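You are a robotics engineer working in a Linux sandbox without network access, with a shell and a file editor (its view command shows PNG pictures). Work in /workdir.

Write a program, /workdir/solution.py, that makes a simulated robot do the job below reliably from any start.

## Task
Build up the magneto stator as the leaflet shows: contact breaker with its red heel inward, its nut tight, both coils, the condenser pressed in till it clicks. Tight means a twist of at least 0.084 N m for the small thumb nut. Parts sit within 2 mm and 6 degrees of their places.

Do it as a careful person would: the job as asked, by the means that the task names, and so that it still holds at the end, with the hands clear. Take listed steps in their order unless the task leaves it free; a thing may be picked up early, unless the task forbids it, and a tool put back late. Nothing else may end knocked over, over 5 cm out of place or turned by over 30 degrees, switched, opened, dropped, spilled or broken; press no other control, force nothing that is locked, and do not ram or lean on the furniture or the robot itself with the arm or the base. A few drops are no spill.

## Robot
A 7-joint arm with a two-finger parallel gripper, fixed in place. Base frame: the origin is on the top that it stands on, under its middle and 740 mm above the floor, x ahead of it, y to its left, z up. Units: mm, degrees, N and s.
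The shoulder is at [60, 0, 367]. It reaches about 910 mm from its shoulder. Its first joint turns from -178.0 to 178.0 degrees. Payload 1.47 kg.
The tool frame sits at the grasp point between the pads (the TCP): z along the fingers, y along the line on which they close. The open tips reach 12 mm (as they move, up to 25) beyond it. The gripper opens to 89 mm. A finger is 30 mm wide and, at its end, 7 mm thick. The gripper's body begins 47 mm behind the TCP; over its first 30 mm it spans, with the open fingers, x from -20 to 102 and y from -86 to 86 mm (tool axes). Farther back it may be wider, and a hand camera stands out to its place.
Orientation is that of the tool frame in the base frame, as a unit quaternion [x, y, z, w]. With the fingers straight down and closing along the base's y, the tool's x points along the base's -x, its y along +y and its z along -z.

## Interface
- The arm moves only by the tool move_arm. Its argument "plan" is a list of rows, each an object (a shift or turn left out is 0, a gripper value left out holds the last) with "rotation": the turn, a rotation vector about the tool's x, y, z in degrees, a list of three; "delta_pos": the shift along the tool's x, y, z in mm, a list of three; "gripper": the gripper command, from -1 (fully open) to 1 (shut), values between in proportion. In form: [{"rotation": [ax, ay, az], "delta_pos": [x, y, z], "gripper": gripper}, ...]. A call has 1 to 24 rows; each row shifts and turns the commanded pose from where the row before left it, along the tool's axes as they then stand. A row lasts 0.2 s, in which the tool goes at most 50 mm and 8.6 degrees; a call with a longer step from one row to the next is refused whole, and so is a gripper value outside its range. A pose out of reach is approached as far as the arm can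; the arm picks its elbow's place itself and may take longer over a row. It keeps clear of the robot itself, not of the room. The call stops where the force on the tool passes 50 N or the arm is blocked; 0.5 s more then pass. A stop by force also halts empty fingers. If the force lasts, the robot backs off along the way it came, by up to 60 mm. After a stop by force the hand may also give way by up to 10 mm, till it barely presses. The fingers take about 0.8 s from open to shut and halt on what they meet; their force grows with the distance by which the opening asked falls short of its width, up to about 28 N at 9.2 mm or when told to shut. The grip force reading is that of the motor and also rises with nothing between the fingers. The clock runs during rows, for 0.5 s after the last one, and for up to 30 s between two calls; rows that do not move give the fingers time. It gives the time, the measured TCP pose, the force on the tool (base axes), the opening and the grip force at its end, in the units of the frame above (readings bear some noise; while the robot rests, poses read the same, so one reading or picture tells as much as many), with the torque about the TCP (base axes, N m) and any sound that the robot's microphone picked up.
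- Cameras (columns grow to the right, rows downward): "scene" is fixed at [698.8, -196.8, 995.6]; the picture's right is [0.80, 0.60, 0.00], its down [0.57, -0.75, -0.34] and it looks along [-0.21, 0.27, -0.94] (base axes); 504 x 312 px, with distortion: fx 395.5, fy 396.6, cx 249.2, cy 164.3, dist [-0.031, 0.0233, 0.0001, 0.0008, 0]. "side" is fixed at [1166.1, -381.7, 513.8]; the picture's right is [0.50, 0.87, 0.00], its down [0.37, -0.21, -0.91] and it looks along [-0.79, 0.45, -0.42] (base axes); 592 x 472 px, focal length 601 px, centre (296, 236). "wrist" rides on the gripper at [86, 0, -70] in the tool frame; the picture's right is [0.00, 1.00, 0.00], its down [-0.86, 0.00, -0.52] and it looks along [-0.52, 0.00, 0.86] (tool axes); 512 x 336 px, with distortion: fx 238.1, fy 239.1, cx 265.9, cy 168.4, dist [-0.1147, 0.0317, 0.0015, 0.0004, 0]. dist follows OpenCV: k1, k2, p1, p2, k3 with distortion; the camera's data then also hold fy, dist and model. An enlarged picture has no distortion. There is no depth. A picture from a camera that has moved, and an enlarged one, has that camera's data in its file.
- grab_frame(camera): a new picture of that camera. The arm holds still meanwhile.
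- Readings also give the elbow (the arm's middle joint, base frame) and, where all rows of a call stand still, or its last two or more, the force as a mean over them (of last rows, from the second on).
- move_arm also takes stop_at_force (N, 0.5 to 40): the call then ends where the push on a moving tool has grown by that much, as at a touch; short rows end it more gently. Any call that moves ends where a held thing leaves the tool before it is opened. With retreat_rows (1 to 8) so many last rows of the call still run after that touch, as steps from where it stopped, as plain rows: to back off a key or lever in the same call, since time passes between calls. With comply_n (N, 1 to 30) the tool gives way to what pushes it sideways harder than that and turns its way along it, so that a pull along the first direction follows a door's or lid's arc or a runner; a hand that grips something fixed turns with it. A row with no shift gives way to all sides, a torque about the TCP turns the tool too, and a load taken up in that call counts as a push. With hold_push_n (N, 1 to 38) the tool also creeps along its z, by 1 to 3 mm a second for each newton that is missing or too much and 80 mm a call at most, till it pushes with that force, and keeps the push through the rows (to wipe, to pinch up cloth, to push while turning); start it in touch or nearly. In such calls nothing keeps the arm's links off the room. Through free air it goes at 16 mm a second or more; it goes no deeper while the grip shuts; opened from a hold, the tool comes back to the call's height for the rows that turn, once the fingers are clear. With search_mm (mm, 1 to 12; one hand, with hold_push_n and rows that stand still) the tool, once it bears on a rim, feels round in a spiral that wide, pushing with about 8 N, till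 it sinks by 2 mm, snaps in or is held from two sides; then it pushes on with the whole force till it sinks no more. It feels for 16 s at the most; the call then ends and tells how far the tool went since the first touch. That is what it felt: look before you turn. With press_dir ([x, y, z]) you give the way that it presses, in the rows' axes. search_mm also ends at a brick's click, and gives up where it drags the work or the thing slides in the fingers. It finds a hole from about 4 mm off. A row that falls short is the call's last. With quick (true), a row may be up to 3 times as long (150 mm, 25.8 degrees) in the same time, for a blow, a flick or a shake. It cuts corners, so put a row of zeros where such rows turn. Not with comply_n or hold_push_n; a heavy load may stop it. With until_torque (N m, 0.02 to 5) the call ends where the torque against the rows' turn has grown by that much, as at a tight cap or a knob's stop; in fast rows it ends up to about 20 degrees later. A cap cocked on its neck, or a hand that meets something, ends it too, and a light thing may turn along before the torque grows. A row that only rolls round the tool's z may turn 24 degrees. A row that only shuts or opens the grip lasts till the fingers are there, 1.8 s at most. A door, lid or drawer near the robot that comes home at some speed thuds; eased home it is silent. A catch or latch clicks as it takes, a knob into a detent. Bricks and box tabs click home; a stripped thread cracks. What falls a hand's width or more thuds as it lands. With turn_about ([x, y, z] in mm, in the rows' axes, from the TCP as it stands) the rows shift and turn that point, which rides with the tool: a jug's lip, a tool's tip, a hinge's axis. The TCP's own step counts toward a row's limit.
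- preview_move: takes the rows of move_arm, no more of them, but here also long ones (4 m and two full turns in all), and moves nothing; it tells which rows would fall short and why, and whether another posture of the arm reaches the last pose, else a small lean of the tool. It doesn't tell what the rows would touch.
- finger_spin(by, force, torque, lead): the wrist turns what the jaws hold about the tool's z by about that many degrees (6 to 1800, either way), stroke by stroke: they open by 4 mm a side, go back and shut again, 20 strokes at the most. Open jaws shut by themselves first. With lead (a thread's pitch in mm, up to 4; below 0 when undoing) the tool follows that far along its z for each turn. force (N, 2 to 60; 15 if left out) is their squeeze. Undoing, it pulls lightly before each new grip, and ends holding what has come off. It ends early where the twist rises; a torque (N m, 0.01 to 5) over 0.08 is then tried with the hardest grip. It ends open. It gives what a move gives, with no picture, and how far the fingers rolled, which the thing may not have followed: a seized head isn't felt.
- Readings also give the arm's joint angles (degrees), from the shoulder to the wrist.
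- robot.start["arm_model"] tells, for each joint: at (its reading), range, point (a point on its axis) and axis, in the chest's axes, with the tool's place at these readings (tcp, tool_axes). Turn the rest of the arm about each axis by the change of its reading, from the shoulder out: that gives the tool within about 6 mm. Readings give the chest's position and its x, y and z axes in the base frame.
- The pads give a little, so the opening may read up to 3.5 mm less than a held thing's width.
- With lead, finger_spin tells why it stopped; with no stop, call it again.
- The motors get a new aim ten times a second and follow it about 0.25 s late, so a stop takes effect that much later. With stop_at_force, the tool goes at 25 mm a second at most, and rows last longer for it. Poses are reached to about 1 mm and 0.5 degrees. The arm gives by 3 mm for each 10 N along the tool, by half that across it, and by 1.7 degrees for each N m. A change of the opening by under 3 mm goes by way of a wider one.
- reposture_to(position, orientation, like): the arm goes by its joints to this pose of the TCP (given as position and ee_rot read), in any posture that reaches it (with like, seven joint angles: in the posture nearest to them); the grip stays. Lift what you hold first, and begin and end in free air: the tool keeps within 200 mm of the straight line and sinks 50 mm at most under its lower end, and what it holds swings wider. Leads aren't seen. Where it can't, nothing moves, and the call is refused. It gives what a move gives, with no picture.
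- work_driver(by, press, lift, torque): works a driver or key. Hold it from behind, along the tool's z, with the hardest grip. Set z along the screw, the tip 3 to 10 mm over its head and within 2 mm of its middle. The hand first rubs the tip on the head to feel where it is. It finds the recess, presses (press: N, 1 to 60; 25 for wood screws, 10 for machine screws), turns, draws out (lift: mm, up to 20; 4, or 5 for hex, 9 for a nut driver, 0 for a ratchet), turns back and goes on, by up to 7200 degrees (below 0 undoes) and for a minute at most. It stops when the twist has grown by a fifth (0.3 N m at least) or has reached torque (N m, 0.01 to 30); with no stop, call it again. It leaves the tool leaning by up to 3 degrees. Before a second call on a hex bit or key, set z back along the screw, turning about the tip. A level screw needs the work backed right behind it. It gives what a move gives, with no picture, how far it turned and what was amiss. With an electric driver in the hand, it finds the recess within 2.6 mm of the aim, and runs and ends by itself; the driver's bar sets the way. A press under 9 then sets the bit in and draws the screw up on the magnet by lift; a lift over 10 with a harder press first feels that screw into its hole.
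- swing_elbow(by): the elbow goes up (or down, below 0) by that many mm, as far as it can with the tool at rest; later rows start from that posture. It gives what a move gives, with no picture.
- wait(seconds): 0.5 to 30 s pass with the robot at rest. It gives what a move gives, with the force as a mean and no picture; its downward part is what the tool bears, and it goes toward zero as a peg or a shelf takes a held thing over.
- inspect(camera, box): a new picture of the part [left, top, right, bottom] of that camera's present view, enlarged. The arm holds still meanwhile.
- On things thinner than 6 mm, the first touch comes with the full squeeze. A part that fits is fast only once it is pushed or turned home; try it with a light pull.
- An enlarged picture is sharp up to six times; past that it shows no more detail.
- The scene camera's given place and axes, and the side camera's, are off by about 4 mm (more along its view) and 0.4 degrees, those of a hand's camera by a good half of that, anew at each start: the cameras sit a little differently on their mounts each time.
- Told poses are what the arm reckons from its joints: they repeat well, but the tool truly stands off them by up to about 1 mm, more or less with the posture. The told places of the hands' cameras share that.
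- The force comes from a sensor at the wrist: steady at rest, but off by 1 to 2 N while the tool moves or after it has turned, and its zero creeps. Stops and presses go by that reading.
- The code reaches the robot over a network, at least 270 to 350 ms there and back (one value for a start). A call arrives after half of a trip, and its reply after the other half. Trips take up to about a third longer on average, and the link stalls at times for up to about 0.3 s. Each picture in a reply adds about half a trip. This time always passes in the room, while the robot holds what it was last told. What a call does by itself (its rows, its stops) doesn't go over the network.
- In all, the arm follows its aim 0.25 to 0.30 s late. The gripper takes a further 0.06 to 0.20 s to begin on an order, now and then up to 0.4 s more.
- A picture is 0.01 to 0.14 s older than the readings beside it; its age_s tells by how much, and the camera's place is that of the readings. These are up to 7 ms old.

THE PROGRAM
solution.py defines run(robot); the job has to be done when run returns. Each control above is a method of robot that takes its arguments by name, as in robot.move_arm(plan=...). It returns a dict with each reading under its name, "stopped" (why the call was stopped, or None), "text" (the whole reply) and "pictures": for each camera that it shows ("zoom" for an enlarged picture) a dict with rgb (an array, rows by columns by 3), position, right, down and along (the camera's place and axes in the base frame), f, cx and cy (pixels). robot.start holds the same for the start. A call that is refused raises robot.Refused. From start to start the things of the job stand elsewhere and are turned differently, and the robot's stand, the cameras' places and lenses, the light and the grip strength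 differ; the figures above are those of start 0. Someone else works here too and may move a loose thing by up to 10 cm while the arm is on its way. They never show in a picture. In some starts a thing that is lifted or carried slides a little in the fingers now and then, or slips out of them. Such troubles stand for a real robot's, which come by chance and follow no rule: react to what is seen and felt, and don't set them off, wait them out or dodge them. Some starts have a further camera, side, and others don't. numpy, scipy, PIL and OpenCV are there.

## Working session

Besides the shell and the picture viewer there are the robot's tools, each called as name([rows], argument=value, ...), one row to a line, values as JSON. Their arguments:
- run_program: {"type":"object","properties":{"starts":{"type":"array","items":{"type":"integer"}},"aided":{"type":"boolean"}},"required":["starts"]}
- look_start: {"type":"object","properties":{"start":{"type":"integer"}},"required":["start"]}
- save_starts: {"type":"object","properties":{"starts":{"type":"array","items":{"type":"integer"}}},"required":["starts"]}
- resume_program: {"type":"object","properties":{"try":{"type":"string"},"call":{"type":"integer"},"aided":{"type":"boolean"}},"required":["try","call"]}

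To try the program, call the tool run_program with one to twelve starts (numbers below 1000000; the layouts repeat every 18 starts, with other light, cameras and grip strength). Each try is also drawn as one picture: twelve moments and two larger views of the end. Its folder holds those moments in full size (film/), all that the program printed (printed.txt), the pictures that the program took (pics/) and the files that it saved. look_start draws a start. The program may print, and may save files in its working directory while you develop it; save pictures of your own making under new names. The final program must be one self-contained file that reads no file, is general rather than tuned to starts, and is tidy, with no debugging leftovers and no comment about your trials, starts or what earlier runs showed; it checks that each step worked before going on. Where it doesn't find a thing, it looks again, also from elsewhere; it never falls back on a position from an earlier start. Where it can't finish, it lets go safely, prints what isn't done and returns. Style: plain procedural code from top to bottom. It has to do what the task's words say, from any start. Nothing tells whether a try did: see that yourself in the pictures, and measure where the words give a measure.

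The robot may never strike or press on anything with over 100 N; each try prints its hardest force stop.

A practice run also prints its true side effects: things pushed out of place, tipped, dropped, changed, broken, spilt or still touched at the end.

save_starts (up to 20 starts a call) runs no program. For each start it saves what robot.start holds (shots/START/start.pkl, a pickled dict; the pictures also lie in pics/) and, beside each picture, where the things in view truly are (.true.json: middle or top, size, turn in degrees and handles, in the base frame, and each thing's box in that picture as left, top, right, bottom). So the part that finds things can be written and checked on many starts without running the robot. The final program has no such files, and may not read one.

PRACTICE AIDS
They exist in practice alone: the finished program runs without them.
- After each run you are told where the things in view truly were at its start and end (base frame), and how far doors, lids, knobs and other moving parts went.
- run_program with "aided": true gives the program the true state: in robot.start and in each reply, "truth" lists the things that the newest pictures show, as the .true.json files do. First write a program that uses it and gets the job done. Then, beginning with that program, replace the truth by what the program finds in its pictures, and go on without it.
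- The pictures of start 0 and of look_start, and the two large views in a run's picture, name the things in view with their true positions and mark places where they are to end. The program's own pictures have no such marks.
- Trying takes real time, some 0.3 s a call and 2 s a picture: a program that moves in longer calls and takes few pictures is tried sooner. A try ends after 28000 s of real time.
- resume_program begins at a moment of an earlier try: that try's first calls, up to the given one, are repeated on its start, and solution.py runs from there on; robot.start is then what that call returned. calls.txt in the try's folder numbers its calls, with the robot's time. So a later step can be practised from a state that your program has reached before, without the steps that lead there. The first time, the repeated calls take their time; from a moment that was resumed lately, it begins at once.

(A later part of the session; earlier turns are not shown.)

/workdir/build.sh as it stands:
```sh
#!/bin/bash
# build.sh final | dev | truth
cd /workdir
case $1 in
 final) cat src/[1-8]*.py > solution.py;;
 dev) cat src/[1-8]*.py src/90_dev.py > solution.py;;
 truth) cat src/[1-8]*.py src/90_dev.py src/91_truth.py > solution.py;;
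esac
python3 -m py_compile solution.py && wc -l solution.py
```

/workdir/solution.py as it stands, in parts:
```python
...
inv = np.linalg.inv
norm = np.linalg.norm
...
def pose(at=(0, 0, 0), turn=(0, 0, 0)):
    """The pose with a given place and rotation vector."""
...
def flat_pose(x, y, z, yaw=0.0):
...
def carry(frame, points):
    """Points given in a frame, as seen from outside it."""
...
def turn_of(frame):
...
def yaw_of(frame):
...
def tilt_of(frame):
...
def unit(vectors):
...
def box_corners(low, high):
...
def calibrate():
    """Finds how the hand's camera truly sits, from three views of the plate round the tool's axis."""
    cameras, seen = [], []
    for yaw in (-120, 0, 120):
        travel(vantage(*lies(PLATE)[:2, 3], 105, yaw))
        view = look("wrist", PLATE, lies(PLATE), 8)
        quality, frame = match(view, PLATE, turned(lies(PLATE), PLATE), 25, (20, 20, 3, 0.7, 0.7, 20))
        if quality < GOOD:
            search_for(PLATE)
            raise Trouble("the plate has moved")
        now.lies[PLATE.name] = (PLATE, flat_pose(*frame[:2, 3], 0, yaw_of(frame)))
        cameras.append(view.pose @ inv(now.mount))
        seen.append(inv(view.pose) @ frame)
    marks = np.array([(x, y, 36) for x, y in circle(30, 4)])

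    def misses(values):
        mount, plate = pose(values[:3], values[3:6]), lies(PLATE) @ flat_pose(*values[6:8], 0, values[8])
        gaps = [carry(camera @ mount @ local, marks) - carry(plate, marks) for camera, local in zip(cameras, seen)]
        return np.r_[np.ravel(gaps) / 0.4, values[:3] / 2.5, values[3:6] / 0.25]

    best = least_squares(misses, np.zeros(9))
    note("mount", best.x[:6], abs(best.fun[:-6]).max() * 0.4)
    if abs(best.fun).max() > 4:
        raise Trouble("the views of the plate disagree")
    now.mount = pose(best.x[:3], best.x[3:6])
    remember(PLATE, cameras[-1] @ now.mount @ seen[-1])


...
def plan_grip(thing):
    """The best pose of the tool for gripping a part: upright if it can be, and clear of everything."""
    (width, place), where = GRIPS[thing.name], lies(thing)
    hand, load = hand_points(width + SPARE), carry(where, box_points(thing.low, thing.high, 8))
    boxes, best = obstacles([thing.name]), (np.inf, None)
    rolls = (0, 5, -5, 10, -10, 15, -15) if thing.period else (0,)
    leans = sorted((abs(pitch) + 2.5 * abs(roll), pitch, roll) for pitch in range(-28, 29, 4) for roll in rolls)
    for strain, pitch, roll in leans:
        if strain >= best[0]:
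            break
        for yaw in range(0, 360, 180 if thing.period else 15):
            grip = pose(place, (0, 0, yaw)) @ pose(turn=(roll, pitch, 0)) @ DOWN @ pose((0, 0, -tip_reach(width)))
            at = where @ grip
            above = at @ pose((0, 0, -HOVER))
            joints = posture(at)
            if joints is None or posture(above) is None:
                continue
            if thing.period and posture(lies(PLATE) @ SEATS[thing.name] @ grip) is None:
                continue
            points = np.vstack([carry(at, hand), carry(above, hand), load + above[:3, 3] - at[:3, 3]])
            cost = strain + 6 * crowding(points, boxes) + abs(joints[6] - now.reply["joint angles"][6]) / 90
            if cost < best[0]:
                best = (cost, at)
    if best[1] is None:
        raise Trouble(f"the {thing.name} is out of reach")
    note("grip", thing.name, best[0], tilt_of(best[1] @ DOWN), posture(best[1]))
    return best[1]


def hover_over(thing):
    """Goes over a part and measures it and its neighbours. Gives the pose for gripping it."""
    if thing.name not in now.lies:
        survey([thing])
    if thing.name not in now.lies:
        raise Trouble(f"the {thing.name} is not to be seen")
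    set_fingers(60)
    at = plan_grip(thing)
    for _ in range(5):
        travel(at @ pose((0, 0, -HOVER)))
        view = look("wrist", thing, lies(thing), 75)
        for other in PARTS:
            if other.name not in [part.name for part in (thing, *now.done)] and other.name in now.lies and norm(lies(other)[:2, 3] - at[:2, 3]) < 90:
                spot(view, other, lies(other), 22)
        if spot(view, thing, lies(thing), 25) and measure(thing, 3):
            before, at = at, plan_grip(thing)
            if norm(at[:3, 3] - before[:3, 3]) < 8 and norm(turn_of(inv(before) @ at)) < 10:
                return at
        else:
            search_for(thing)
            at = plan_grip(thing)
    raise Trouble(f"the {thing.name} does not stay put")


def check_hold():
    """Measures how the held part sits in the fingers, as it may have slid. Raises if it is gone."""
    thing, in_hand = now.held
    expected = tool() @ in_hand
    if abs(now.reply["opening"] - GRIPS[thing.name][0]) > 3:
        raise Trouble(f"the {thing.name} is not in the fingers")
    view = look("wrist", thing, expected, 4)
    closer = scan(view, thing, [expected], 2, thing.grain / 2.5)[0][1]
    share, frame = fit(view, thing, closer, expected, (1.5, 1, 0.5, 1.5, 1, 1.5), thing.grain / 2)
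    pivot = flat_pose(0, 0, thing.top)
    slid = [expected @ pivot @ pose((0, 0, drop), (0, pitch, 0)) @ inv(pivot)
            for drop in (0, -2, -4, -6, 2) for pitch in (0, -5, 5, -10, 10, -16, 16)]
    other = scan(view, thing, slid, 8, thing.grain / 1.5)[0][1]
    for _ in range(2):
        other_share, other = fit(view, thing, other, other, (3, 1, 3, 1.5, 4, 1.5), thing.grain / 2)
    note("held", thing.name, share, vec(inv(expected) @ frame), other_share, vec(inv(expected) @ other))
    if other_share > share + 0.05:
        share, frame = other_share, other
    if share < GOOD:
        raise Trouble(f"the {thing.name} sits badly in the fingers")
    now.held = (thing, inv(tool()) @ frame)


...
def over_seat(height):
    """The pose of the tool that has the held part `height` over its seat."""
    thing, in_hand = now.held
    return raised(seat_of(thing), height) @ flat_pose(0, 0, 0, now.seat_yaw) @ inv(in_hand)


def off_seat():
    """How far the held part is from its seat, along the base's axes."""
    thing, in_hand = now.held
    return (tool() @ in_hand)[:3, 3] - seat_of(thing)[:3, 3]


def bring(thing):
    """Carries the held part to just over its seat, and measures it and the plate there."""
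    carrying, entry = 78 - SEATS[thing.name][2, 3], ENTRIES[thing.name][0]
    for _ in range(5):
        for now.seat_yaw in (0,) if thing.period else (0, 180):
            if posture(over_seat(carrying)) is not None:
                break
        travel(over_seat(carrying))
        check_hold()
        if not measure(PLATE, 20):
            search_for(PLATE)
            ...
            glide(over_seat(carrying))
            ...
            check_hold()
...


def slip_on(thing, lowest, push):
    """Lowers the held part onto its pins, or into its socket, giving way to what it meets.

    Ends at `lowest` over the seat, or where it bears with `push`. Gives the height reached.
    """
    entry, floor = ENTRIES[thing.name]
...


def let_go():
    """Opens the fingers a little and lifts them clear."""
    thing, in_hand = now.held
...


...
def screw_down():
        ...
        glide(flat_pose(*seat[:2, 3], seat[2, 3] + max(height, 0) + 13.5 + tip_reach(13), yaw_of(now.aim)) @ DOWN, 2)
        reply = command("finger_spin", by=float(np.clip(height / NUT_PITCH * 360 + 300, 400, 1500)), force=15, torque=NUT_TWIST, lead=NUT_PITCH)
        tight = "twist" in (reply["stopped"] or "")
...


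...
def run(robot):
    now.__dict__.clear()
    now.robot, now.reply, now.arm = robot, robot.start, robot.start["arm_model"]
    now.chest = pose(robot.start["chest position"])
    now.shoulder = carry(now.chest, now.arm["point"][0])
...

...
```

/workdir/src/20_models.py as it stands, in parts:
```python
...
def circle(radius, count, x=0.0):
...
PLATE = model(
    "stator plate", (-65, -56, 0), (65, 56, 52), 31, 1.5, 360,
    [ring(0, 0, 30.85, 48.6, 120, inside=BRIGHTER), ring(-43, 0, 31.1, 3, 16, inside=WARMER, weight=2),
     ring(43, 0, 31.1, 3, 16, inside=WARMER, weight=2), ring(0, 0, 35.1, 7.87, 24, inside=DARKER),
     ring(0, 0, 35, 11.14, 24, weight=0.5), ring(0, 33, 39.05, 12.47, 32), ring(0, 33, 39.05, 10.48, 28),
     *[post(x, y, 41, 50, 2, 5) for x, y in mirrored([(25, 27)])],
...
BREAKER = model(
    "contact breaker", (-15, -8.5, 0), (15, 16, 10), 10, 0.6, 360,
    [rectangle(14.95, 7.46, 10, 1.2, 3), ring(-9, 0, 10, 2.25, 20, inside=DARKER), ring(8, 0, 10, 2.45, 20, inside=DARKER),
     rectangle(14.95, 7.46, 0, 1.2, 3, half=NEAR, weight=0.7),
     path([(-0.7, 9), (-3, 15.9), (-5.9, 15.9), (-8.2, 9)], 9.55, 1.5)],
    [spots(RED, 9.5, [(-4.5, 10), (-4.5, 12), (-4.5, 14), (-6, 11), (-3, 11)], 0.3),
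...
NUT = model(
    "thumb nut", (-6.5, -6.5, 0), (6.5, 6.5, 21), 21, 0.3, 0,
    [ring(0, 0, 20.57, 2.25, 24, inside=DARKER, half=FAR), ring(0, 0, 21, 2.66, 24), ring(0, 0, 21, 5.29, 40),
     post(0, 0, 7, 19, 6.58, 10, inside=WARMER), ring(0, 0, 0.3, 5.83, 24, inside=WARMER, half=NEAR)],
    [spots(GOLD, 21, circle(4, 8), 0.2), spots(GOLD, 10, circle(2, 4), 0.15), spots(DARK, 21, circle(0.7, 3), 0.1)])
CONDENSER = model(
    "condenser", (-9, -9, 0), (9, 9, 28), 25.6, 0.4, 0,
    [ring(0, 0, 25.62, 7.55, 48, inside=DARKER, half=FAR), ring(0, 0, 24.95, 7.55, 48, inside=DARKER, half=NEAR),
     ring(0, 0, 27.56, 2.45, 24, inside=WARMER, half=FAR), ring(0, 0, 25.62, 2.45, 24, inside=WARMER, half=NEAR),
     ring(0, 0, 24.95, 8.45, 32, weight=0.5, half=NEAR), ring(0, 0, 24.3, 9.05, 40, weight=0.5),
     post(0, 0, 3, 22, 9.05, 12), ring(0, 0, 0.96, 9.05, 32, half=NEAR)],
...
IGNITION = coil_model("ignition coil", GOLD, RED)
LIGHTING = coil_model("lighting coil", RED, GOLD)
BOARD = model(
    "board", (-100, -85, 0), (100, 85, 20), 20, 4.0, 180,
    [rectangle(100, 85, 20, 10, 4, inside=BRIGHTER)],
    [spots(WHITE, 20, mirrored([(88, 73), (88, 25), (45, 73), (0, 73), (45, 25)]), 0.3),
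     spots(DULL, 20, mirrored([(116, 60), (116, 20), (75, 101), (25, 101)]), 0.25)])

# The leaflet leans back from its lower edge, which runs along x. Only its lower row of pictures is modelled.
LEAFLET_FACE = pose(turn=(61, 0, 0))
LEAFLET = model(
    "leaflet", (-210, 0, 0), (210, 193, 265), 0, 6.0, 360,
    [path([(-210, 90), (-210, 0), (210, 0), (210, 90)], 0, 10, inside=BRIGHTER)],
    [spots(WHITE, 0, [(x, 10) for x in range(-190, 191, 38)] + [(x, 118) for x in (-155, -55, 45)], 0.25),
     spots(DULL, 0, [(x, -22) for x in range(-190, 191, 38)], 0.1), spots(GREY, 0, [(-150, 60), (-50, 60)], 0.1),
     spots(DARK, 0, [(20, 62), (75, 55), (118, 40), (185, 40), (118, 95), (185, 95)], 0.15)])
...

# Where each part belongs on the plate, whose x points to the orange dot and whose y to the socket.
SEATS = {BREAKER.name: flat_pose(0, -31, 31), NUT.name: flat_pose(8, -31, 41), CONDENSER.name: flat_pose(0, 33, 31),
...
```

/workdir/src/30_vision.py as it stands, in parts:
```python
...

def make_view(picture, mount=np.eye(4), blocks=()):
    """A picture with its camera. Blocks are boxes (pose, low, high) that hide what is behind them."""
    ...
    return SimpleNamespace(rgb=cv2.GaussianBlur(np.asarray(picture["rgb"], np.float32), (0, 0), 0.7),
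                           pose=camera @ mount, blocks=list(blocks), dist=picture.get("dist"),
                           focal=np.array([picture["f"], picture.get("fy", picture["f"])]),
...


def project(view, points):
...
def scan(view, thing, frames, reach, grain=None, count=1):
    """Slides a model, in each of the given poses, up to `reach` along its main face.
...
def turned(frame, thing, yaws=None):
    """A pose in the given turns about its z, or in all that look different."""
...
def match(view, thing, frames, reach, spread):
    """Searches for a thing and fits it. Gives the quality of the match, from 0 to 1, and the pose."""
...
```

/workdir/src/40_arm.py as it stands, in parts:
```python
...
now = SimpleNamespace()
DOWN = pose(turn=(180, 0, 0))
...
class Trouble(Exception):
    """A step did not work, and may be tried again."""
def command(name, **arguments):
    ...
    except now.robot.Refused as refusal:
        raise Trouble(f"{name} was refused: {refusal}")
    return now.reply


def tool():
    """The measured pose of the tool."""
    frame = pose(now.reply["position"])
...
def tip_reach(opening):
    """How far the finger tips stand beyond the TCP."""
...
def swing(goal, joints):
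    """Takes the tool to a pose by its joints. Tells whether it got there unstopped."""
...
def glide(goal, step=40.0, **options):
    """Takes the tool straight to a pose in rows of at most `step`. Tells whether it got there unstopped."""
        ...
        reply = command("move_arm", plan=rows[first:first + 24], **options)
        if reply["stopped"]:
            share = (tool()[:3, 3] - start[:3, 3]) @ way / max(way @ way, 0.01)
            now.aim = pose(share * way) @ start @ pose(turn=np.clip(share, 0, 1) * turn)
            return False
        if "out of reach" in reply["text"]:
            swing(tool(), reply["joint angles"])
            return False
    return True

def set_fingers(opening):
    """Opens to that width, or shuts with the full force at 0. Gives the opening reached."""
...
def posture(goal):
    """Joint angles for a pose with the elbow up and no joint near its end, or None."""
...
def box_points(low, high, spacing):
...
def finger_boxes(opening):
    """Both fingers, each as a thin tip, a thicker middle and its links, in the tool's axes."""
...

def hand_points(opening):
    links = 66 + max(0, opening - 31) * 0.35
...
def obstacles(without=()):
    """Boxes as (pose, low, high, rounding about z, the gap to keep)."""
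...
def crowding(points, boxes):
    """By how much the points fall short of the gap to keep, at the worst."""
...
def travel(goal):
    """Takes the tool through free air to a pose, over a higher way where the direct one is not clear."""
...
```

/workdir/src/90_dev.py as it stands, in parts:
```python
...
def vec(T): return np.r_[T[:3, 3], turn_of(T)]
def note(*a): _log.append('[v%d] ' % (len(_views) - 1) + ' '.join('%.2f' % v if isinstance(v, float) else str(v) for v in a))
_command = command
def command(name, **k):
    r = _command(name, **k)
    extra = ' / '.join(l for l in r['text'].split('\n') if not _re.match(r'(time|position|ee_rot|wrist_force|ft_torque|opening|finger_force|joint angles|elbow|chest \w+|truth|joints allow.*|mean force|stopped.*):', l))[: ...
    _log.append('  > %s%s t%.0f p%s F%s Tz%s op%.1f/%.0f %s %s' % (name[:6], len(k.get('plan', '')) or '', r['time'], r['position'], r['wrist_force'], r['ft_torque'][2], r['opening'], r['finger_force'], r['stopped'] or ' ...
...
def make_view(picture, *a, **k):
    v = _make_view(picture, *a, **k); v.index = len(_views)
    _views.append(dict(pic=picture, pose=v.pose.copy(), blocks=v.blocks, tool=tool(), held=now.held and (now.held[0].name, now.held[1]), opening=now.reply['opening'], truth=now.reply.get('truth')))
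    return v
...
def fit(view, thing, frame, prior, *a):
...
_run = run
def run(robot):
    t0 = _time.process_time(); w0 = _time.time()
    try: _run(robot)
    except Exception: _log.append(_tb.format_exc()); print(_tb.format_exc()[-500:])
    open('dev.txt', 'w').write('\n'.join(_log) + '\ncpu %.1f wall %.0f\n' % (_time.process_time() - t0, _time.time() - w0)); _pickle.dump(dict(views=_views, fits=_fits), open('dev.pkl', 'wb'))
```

```bash
cd /workdir; cp -r src my/src_010; python3 - <<'E'
s=open('src/20_models.py').read()
i=s.index("# Where each part belongs")
s=s[:i]+'''
def fitting(part, seat, width, grip, entry, caught, floor, push):
    """How a part is put on. Its `seat` is given on the plate, whose x points to the orange dot and whose y
    to the socket. The pads hold it `width` apart, with the middle of their tips at `grip`. It meets the plate
    `entry` over its seat and stays on by itself below `caught`. The finger tips keep above `floor`."""
    vars(part).update(seat=seat, width=width, grip=grip, entry=entry, caught=caught, floor=floor, push=push)
    return part


PARTS = (fitting(BREAKER, flat_pose(0, -31, 31), 24, (-2, 4, 2.5), entry=18, caught=11, floor=36, push=10),
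         fitting(NUT, flat_pose(8, -31, 41), 13, (0, 0, 13), entry=8, caught=5.8, floor=53.5, push=7),
         fitting(CONDENSER, flat_pose(0, 33, 31), 18, (0, 0, 13), entry=8, caught=4, floor=36, push=14),
         fitting(IGNITION, flat_pose(-25, 0, 32, -90), 20, (0, 0, 6.5), entry=14.5, caught=11, floor=41.5, push=10),
         fitting(LIGHTING, flat_pose(25, 0, 32, 90), 20, (0, 0, 6.5), entry=14.5, caught=11, floor=41.5, push=10))
'''
open('src/20_models.py','w').write(s)

s=open('src/40_arm.py').read()
s=s.replace('''        raise Trouble(f"{name} was refused: {refusal}")
    return now.reply
''','''        raise Trouble(f"{name} was refused: {refusal}")
    sounds = now.reply["text"].partition("heard:")[2].partition("\\n")[0]
    now.clicked = "snap" in sounds or now.clicked and "pop" not in sounds
    return now.reply
''')
s=s.replace('''        if reply["stopped"]:
            share =''','''        if "left the tool" in (reply["stopped"] or ""):
            now.aim = tool()
            raise Trouble("the part has slipped out of the fingers")
        if reply["stopped"]:
            share =''')
s=s.replace('''        if "out of reach" in reply["text"]:
            swing(tool(), reply["joint angles"])
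            return False
''','''        if "out of reach" in reply["text"]:
            swing(tool(), reply["joint angles"])
            return False
''')
s=s.replace('''def hand_points(opening):''','''def lowest_finger(frame, opening):
    """The height of the fingers' lowest corner with the tool in that pose."""
    return min(carry(frame, box_corners(*box))[:, 2].min() for box in finger_boxes(opening))


def hand_points(opening):''')
open('src/40_arm.py','w').write(s)
E
cat > src/50_find.py <<'E'


# ---------------------------------------------------------------- finding things

GOOD = 0.48
LYING = (20, 20, 0.8, 0.5, 0.5, 20)
TABLE, BOARD_TOP, RAILS = 0, 20, 27


def lies(thing):
    return now.lies[thing.name][1]


def known(thing):
    return thing.name in now.lies


def remember(thing, frame):
    now.lies[thing.name] = (thing, flat_pose(*frame[:3, 3], yaw_of(frame) if thing.period else 0))


def look(camera, thing=None, frame=None, margin=0.0):
    """A new picture, enlarged on a thing if one is given."""
    lens = now.lenses[camera]
    if camera == "wrist":
        lens.pose = tool() @ now.camera @ now.mounting
    low, high = np.zeros(2), np.array(lens.rgb.shape[1::-1])
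    if thing:
        grown = (margin, margin, 0)
        pixels = project(lens, carry(frame, box_corners(thing.low - grown, thing.high + grown))).clip(low, high)
        half = np.clip(max(np.ptp(pixels, axis=0) / high), 1 / 6, 1) * high / 2
        middle = np.clip((pixels.min(0) + pixels.max(0)) / 2, half, high - half)
        low, high = middle - half, middle + half
    picture = now.robot.inspect(camera=camera, box=[int(round(v)) for v in (*low, *high)])["pictures"]["zoom"]
    gap = max(now.reply["opening"], now.held[0].width + 1.5 if now.held else 0)
    blocks = [(tool(), *box) for box in finger_boxes(gap)] + [(tool(), np.array([-27, -70, -250]), np.array([27, 70, -40]))]
    if now.held and now.held[0] is not thing:
        blocks.append((tool() @ now.held[1], now.held[0].low, now.held[0].high))
    if thing is PLATE:
        blocks += [(frame @ part.seat, part.low + (0, 0, 1), part.high) for part in PARTS if part.name in now.placed]
    view = make_view(picture, blocks)
    if camera == "wrist":
        view.pose = pose(-now.offset) @ view.pose @ now.mounting
    return view


def spot(view, thing, frames, reach, good=GOOD):
    """Looks in a picture for a thing within `reach` of one of the poses, and remembers it if it is there."""
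    quality, frame = match(view, thing, frames, reach, LYING)
    note("spot", thing.name, reach, quality, vec(frame))
    if quality > good:
        remember(thing, frame)
    return quality > good


def look_around(camera):
    """Looks with one camera for the plate, the leaflet and, on the boards, the parts, where not yet found."""
    wide = look(camera)
    eye, along = wide.pose[:3, 3], wide.pose[:3, 2]
    middle = flat_pose(*(eye - along * eye[2] / along[2])[:2], 0)
    if not known(PLATE):
        for _, rough in scan(wide, PLATE, turned(middle, PLATE, range(0, 180, 10)), 600, 4, 2):
            if spot(look(camera, PLATE, rough, 30), PLATE, turned(rough, PLATE), 25):
                break
    if known(PLATE) and not known(LEAFLET):
        for _, rough in scan(wide, LEAFLET, turned(lies(PLATE), LEAFLET), 450, count=2):
            score, frame = scan(wide, LEAFLET, turned(rough, LEAFLET, range(-6, 7, 2)), 50, 4)[0]
            note("leaflet", score, vec(frame))
            if score > 0.85:
                remember(LEAFLET, frame)
                break
    missing = [part for part in PARTS if not known(part) and part.name not in now.placed]
    boards = [board for score, board in scan(wide, BOARD, turned(middle, BOARD), 600, 5, 2) if score > 0.6 and missing]
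    views = [look(camera, BOARD, board, 25) for board in boards]
    for part in missing:
        height = RAILS if part is BREAKER else BOARD_TOP
        matches = [match(view, part, turned(raised(board, height), part), 125, LYING) for view, board in zip(views, boards)]
        quality, frame = max(matches, key=lambda found: found[0], default=(0, None))
        note("board", part.name, quality, frame is not None and vec(frame))
        taken = [lies(other) for other in PARTS if known(other)]
        if quality > (0.66 if part is BREAKER else 0.56 if part is CONDENSER else GOOD):
            if all(norm(frame[:2, 3] - place[:2, 3]) > 14 for place in taken):
                remember(part, frame)


def vantage(x, y, height, yaw):
    """A pose for looking down near a place, drawn in to where the arm reaches with ease."""
    away = np.array([x, y]) - now.shoulder[:2]
    x, y = now.shoulder[:2] + unit(away) * np.clip(norm(away), 280, 620)
    return flat_pose(x, y, height, np.degrees(np.arctan2(away[1], away[0])) + yaw) @ DOWN


def survey(wanted):
    """Looks from one place after another till the wanted things are found."""
    scene = now.lenses["scene"].pose
    middle = scene[:2, 3] - scene[:2, 2] * scene[2, 3] / scene[2, 2]
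    look_around("scene")
    for yaw, aside in ((90, 0), (-90, 0), (0, -40), (0, 40), (160, -25), (160, 25)):
        if all(map(known, wanted)):
            return
        centre = lies(PLATE)[:2, 3] if known(PLATE) else middle
        x, y, _ = carry(pose(now.shoulder, (0, 0, aside)), np.r_[centre - now.shoulder[:2], 0])
        if now.aim[2, 3] < 339:
            glide(raised(now.aim, min(60, 340 - now.aim[2, 3])))
        travel(vantage(x, y, 340, yaw))
        look_around("wrist")
        if not all(map(known, wanted)):
            look_around("scene")


def search_for(thing, last):
    """Finds again a thing that is not where it was: from here, from higher up, then all over the table."""
    now.lies.pop(thing.name, None)
    levels = [TABLE] if thing is PLATE else [TABLE, BOARD_TOP] + [RAILS] * (thing is BREAKER)
    yaws = range(-45, 46, 5) if thing is PLATE else None
    for yaw in (None, 0, 120, -120):
        if yaw is not None:
            travel(vantage(*last[:2, 3], 220, yaw))
        view = look("wrist") if yaw is None else look("wrist", thing, last, 130)
        found = []
        for level in levels:
            frames = turned(flat_pose(*last[:2, 3], level, yaw_of(last)), thing, yaws)
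            for _, rough in scan(view, thing, frames, 160, count=1 if thing is PLATE else 2):
                close = look("wrist", thing, rough, 12)
                found.append(match(close, thing, turned(rough, thing, yaws), 10, LYING))
        quality, frame = max(found, key=lambda entry: entry[0])
        note("search", thing.name, [round(entry[0], 2) for entry in found], vec(frame))
        if quality > (GOOD if thing is PLATE else 0.6):
            return remember(thing, frame)
    survey([thing])
    if not known(thing):
        raise Trouble(f"the {thing.name} is not to be seen")


def measure_plate():
    """Measures the plate closely. Where it has been moved, searches for it and tells so with False."""
    last = lies(PLATE)
    if spot(look("wrist", PLATE, last, 3), PLATE, turned(last, PLATE, (0, -3, 3)), 6, 0.36):
        return True
    search_for(PLATE, last)
    return False


def measure_part(part):
    """Measures closely a part that lies where it was last seen, and the height that it lies at."""
    view = look("wrist", part, lies(part), 3)
    _, frame = match(view, part, turned(lies(part), part, (0, -4, 4)), 3, LYING)
    for _ in range(3):
        _, frame = fit(view, part, frame, frame, (20, 20, 20, 0.5, 0.5, 20), part.grain)
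    level = min((TABLE, BOARD_TOP, RAILS), key=lambda height: abs(height - frame[2, 3]))
    if abs(level - frame[2, 3]) < 2.5:
        frame = flat_pose(*frame[:2, 3], level, yaw_of(frame))
    return spot(view, part, [frame], 3)


def calibrate():
    """Finds how the hand's camera truly sits, from three views of the plate round the tool's axis."""
    tools, cameras, seen = [], [], []
    for yaw in (-120, 0, 120):
        travel(vantage(*lies(PLATE)[:2, 3], 105, yaw))
        view = look("wrist", PLATE, lies(PLATE), 8)
        quality, frame = match(view, PLATE, turned(lies(PLATE), PLATE), 25, (20, 20, 3, 0.7, 0.7, 20))
        if quality < GOOD:
            search_for(PLATE, lies(PLATE))
            raise Trouble("the plate has moved")
        remember(PLATE, flat_pose(*frame[:2, 3], TABLE, yaw_of(frame)))
        tools.append(tool())
        cameras.append(view.pose)
        seen.append(inv(view.pose) @ frame)
    marks = np.array([(x, y, 36) for x, y in circle(30, 4)])

    def misses(values):
        mounting, plate = pose(values[:3], values[3:6]), lies(PLATE) @ flat_pose(*values[6:8], 0, values[8])
        gaps = [carry(camera @ mounting @ local, marks) - carry(plate, marks) for camera, local in zip(cameras, seen)]
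        return np.r_[np.ravel(gaps) / 0.4, values[:3] / 2.5, values[3:6] / 0.25]

    best = least_squares(misses, np.zeros(9))
    if abs(best.fun).max() > 4:
        raise Trouble("the views of the plate disagree")
    slope = np.vstack([np.hstack([frame[:2, :2], np.eye(2)]) for frame in tools])
    gaps = np.concatenate([carry(frame, now.camera[:3, 3])[:2] - camera[:2, 3] for frame, camera in zip(tools, cameras)])
    now.offset = np.r_[-np.linalg.lstsq(slope, gaps, rcond=None)[0][2:], 0]
    now.mounting, now.calibrated = pose(best.x[:3], best.x[3:6]), True
    now.camera = inv(tools[-1]) @ pose(-now.offset) @ cameras[-1]
    note("mounting", best.x[:6], abs(best.fun[:-6]).max() * 0.4, now.offset)
    remember(PLATE, pose(-now.offset) @ cameras[-1] @ now.mounting @ seen[-1])
E
cat > src/60_job.py <<'E'


# ---------------------------------------------------------------- picking up

HOVER = 55
SPARE = 12


def plan_grip(part):
    """The best pose of the tool for gripping a part: upright if it can be, and clear of everything."""
    where, opening = lies(part), part.width + SPARE
    hand, load = hand_points(opening), carry(where, box_points(part.low, part.high, 8))
    boxes, best = obstacles([part.name]), (np.inf, None)
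    rolls = (0, 5, -5, 10, -10, 15, -15) if part.period else (0,)
    leans = sorted((abs(pitch) + 2.5 * abs(roll), pitch, roll) for pitch in range(-28, 29, 4) for roll in rolls)
    for strain, pitch, roll in leans:
        if strain >= best[0]:
            break
        for yaw in range(0, 360, 180 if part.period else 15):
            grip = pose(part.grip, (0, 0, yaw)) @ pose(turn=(roll, pitch, 0)) @ DOWN @ pose((0, 0, -tip_reach(part.width)))
            grip = raised(grip, max(0, 2.5 - lowest_finger(grip, opening)))
            at = where @ grip
            above = at @ pose((0, 0, -HOVER))
            joints = posture(at)
            if joints is None or posture(above) is None:
                continue
            if part.period and posture(seat_of(part) @ grip) is None:
                continue
            points = np.vstack([carry(at, hand), carry(above, hand), load + above[:3, 3] - at[:3, 3]])
            cost = strain + 6 * crowding(points, boxes) + abs(joints[6] - now.reply["joint angles"][6]) / 90
            if cost < best[0]:
                best = (cost, at)
    if best[1] is None:
        raise Trouble(f"the {part.name} is out of reach")
    note("grip", part.name, best[0], tilt_of(best[1] @ DOWN), posture(best[1]))
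    return best[1]


def hover_over(part):
    """Goes over a part and measures it and its neighbours. Gives the pose for gripping it."""
    set_fingers(60)
    if not known(part):
        search_for(part, now.lost_at)
    at = plan_grip(part)
    for _ in range(5):
        travel(at @ pose((0, 0, -HOVER)))
        view = look("wrist", part, lies(part), 75)
        for other in PARTS:
            if other is not part and other.name not in now.placed and known(other) and norm(lies(other)[:2, 3] - at[:2, 3]) < 90:
                spot(view, other, turned(lies(other), other), 22)
        if spot(view, part, turned(lies(part), part), 25) and measure_part(part):
            before, at = at, plan_grip(part)
            if norm(at[:3, 3] - before[:3, 3]) < 8 and norm(turn_of(inv(before) @ at)) < 10:
                return at
        else:
            search_for(part, lies(part))
            at = plan_grip(part)
    raise Trouble(f"the {part.name} does not stay put")


def is_gripped(part):
    return abs(now.reply["opening"] - part.width) < 3


def check_hold():
    """Measures how the held part sits in the fingers, as it may have slid."""
    part, in_hand = now.held
    expected = tool() @ in_hand
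    if not is_gripped(part):
        raise Trouble(f"the {part.name} is not in the fingers")
    view = look("wrist", part, expected, 4)
    closer = scan(view, part, [expected], 2, part.grain / 2.5)[0][1]
    share, frame = fit(view, part, closer, expected, (1.5, 1, 0.5, 1.5, 1, 1.5), part.grain / 2)
    pivot = flat_pose(0, 0, part.top)
    slid = [expected @ pivot @ pose((0, 0, drop), (0, pitch, 0)) @ inv(pivot)
            for drop in (0, -2, -4, -6, 2) for pitch in (0, -5, 5, -10, 10, -16, 16)]
    other = scan(view, part, slid, 8, part.grain / 1.5)[0][1]
    for _ in range(4):
        other_share, other = fit(view, part, other, other, (3, 1, 3, 1.5, 4, 1.5), part.grain / 2)
    note("held", part.name, share, vec(inv(expected) @ frame), other_share, vec(inv(expected) @ other))
    if other_share > share + 0.05:
        share, frame = other_share, other
    if share < GOOD:
        raise Trouble(f"the {part.name} sits badly in the fingers")
    now.held = (part, inv(tool()) @ frame)


def pick_up(part):
    at = hover_over(part)
    where = lies(part) if part.period else flat_pose(*lies(part)[:3, 3], yaw_of(at))
    set_fingers(part.width + SPARE)
    if not (glide(at @ pose((0, 0, -HOVER))) and glide(at, 5, stop_at_force=8)):
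        raise Trouble(f"something is in the way of gripping the {part.name}")
    set_fingers(0)
    now.held, now.taken_from = (part, inv(tool()) @ where), where
    check_hold()
    glide(at @ pose((0, 0, -HOVER)), 12)
    check_hold()


def let_go():
    """Opens the fingers a little and lifts them clear."""
    part, in_hand = now.held
    remember(part, tool() @ in_hand)
    set_fingers(now.reply["opening"] + 6.5)
    now.held = None
    glide(now.aim @ pose((0, 0, -45)), 15)


def put_back():
    """Sets the held part down where it was taken from."""
    part, in_hand = now.held
    at = now.taken_from @ inv(in_hand)
    if norm(at[:2, 3] - now.aim[:2, 3]) > 10:
        travel(at @ pose((0, 0, -HOVER)))
    glide(raised(at, -1), 2, stop_at_force=4)
    let_go()
    remember(part, now.taken_from)


def get_clear():
    """Frees the hand after a trouble: sets down what it still holds, notes what it has lost, and rises."""
    if now.held and now.reply["opening"] < 5:
        part, now.held = now.held[0], None
        now.lies.pop(part.name, None)
        now.lost_at = flat_pose(*(now.taken_from[:2, 3] + tool()[:2, 3]) / 2, 0)
    if not now.held and now.reply["finger_force"] > 5 and now.reply["opening"] > 5:
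        set_fingers(now.reply["opening"] + 6.5)
    if now.held and norm(now.taken_from[:2, 3] - tool()[:2, 3]) < 30:
        put_back()
    if not glide(raised(now.aim, max(0, 115 - now.aim[2, 3])), 10):
        command("swing_elbow", by=150)
        glide(raised(now.aim, max(0, 115 - now.aim[2, 3])), 10)
    if now.held:
        put_back()


# ---------------------------------------------------------------- putting on

CARRYING = 78
NUT_TWIST = 0.12
NUT_PITCH = 0.7


def seat_of(part):
    return lies(PLATE) @ part.seat


def over_seat(height):
    """The pose of the tool that has the held part `height` over its seat."""
    part, in_hand = now.held
    return raised(seat_of(part), height) @ flat_pose(0, 0, 0, now.seat_yaw) @ inv(in_hand)


def off_seat():
    """How far the held part is from its seat, along the base's axes."""
    part, in_hand = now.held
    return (tool() @ in_hand)[:3, 3] - seat_of(part)[:3, 3]


def bring(part):
    """Carries the held part to just over its seat, and measures it and the plate there."""
    high = CARRYING - part.seat[2, 3]
    for _ in range(5):
        for now.seat_yaw in (0,) if part.period else (0, 180, 90, 270):
            if posture(over_seat(high)) is not None:
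                break
        travel(over_seat(high))
        check_hold()
        if measure_plate() and norm(off_seat()[:2]) < 12 and norm(turn_of(inv(now.aim) @ over_seat(high))) < 25:
            free = glide(over_seat(high)) and glide(over_seat(part.entry + 5), 5, stop_at_force=6)
            check_hold()
            if free and spot(look("wrist", PLATE, lies(PLATE), 3), PLATE, [lies(PLATE)], 3, 0.36):
                return
            glide(raised(now.aim, high - off_seat()[2]), 8)
    raise Trouble(f"the {part.name} cannot be brought over its seat")


def slip_on(part, trim):
    """Lowers the held part onto its pins, or into its socket, giving way to what it meets.

    Ends where it bears with its push, or where the fingers would come too near the plate.
    """
    lowest = part.floor + lies(PLATE)[2, 3] - lowest_finger(over_seat(0), part.width)
    aside, trim = trim, np.r_[trim, 0.0]
    for height in part.entry + np.array([4, 3, 2, 1.3, 0.7]):
        glide(pose(trim) @ over_seat(height), 1, stop_at_force=part.push)
        trim[:2] -= 0.5 * (off_seat()[:2] - aside)
        note("AL", height, off_seat(), now.reply["wrist_force"])
    rest = np.array(now.reply["wrist_force"])
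    for height in np.r_[np.arange(part.entry - 0.3, part.entry - 6, -1), np.arange(part.entry - 7, -8, -2)]:
        free = glide(pose(trim) @ over_seat(height), 0.5 if height > part.entry - 6 else 1, stop_at_force=part.push)
        force = now.reply["wrist_force"] - rest
        trim[:2] += np.clip(force[:2] / 8, -0.4, 0.4) * (norm(force[:2]) > 0.7)
        note("ST", height, off_seat(), force, trim, free)
        if off_seat()[2] < lowest + 1 or force[2] > part.push or not free:
            break
    glide(raised(now.aim, max(0, tool()[2, 3] - now.aim[2, 3] - 0.3)))


def put_on(part):
    """Puts the held part on its seat, far enough down to stay there, and lets go of it."""
    for aside in ((0, 0), (0, 0), *circle(0.9, 4)):
        bring(part)
        slip_on(part, np.array(aside))
        check_hold()
        note("on", part.name, off_seat(), tilt_of(tool() @ now.held[1]), now.clicked)
        if off_seat()[2] < part.caught and norm(off_seat()[:2]) < 2.5:
            now.placed.add(part.name)
            let_go()
            now.lies[part.name] = (part, seat_of(part))
            return
        glide(raised(now.aim, CARRYING - (tool() @ now.held[1])[2, 3]), 5)
    raise Trouble(f"the {part.name} does not go on")


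def height_on_seat(part):
    """How high a part stands over its seat, by its picture, or None if it is not to be seen there."""
    seat = seat_of(part)
    view = look("wrist", part, raised(seat, 3), 4)
    tries = [fit(view, part, start, start, (0.4, 0.4, 2, 1, 1, 1), part.grain)
             for start in (raised(seat, height) for height in np.arange(0, part.caught + 1, 2))]
    share, frame = max(tries, key=lambda found: found[0])
    note("height", part.name, share, vec(inv(seat) @ frame), [round(t[0], 2) for t in tries])
    return frame[2, 3] - seat[2, 3] if share > 0.42 else None


def upright_over(part, height):
    """The upright pose of the tool, nearest in turn to the present one, with its tips `height` over a seat."""
    seat = seat_of(part)
    half_turns = round((yaw_of(now.aim) - yaw_of(seat)) / 180)
    return seat @ flat_pose(0, 0, height + tip_reach(0), 180 * half_turns) @ DOWN


def press_on(part):
    """Presses on a part with the finger tips. Gives how high over its seat it then stands."""
    touch = upright_over(part, part.high[2])
    set_fingers(6 if part is BREAKER else 0)
    travel(raised(touch, 30))
    glide(raised(touch, part.caught + 1), 5, stop_at_force=8)
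    glide(raised(touch, -0.3 * part.push), 1, stop_at_force=part.push + 4)
    height = tool()[2, 3] - touch[2, 3]
    note("pressed", part.name, height, now.reply["wrist_force"])
    glide(raised(now.aim, 45 - height), 15)
    set_fingers(60)
    return height


def bears_twist():
    """Grips the nut and turns it on slowly. Tells whether it came to bear the twist."""
    glide(now.aim @ pose(turn=(0, 0, min(0, 90 - now.reply["joint angles"][6]))))
    rest = command("wait", seconds=0.5)["ft_torque"][2]
    set_fingers(0)
    twists = []
    while len(twists) < 20 and max(twists, default=0) < NUT_TWIST - 0.015:
        glide(now.aim @ pose(turn=(0, 0, 2)))
        twists.append(now.reply["ft_torque"][2] - rest)
    note("twists", np.array(twists), now.reply["finger_force"])
    set_fingers(NUT.width + 8)
    return max(twists) > 0.095


def screw_down(height):
    """Turns the nut, which stands that high on its stud, till it is down and tight. Tells whether it is."""
    set_fingers(NUT.width + 8)
    travel(upright_over(NUT, 35))
    for _ in range(6):
        if not glide(flat_pose(*upright_over(NUT, max(height, 0) + 13.5)[:3, 3], yaw_of(now.aim)) @ DOWN, 2, stop_at_force=5):
            return False
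        if height < 1.2 and bears_twist():
            glide(raised(now.aim, 45), 15)
            return True
        turn = np.clip(height / NUT_PITCH * 360 + 300, 450, 2600)
        command("finger_spin", by=float(turn), force=30, torque=NUT_TWIST, lead=NUT_PITCH)
        command("wait", seconds=0.5)
        now.aim = tool()
        note("joints", now.reply["joint angles"])
        set_fingers(NUT.width + 8)
        height = height_on_seat(NUT)
        if height is None:
            return False
    return False


def mount(part):
    """Takes a part from wherever it is to its seat and makes it fast there."""
    if part.name not in now.placed:
        pick_up(part)
        put_on(part)
    else:
        set_fingers(60)
        travel(upright_over(part, 75))
    if not measure_plate():
        raise Trouble("the plate has moved")
    height = height_on_seat(part)
    if height is None:
        now.placed.discard(part.name)
        now.lies.pop(part.name)
        now.lost_at = seat_of(part)
        raise Trouble(f"the {part.name} has come off its seat")
    if part is NUT:
        home = screw_down(height)
    elif part is CONDENSER:
        home = now.clicked and height < 1.5 or press_on(part) < 1.5 and now.clicked
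    else:
        home = part is BREAKER and height < 1 or press_on(part) < 1.5
    if not home:
        raise Trouble(f"the {part.name} is not fast on its seat")
    now.done.add(part.name)


# ---------------------------------------------------------------- the job

def left_to_do():
    return [part for part in PARTS if part.name not in now.done or part is CONDENSER and not now.clicked]


def take_bearings():
    glide(raised(now.aim, max(0, 340 - now.aim[2, 3])))
    survey([PLATE, LEAFLET, *PARTS])
    if not known(PLATE):
        raise Trouble("the stator plate is not to be seen")
    now.lost_at = lies(PLATE)
    travel(vantage(*lies(PLATE)[:2, 3], 340, -120))
    calibrate()


def run(robot):
    vars(now).clear()
    now.robot, now.reply, now.arm = robot, robot.start, robot.start["arm_model"]
    now.chest = pose(robot.start["chest position"])
    now.shoulder = carry(now.chest, now.arm["point"][0])
    now.aim, now.held, now.lies, now.placed, now.done, now.clicked = tool(), None, {}, set(), set(), False
    now.lenses = {camera: make_view(robot.start["pictures"][camera]) for camera in ("scene", "wrist")}
    now.camera, now.mounting, now.offset, now.calibrated = inv(tool()) @ now.lenses["wrist"].pose, np.eye(4), np.zeros(3), False

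    troubles = []
    while left_to_do() and len(troubles) < 4:
        try:
            if troubles:
                get_clear()
            if not now.calibrated:
                take_bearings()
            while left_to_do():
                mount(left_to_do()[0])
        except Trouble as trouble:
            note("TROUBLE", trouble)
            troubles.append(trouble)
    try:
        get_clear()
        glide(raised(now.aim, 80))
    except Trouble as trouble:
        print(f"The hand may not be clear: {trouble}.")
    if left_to_do():
        print(f"Not done: {', '.join(part.name for part in left_to_do())} ({troubles[-1]}).")
E
python3 - <<'E'
s=open('/workdir/src/30_vision.py').read()
s=s.replace("def make_view(picture, mount=np.eye(4), blocks=()):","def make_view(picture, blocks=()):").replace("pose=camera @ mount,","pose=camera,")
open('/workdir/src/30_vision.py','w').write(s)
s=open('/workdir/src/90_dev.py').read()
s=s.replace("pose=v.pose.copy(), blocks","view=v, blocks")
s=s.replace("def run(robot):\n","def run(robot):\n").replace("    open('dev.txt'","    for d in _views: d['pose'] = d.pop('view').pose\n    open('dev.txt'")
s=s.replace("""    r = _command(name, **k)
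""","""    if len(_log) > 2500: raise RuntimeError('dev: too long')
    r = _command(name, **k)
""")
s=s.replace("""_log.append('[v%d] '""","""_log.append('[v%d] '""")
s+='''_get_clear = get_clear
def get_clear():
    _get_clear()
    if left_to_do():
        look("scene"); look("wrist")
        note("TRUTH", [(t['name'][:9], t['centre'], t['yaw'], t['tilt']) for t in now.reply.get('truth') or [] if 'stator' not in t['name']])
'''
open('/workdir/src/90_dev.py','w').write(s)
E
./build.sh dev; grep -n 'GRIPS\|SEATS\|ENTRIES\|now.mount\b' solution.py
```

```text
1160 solution.py
```

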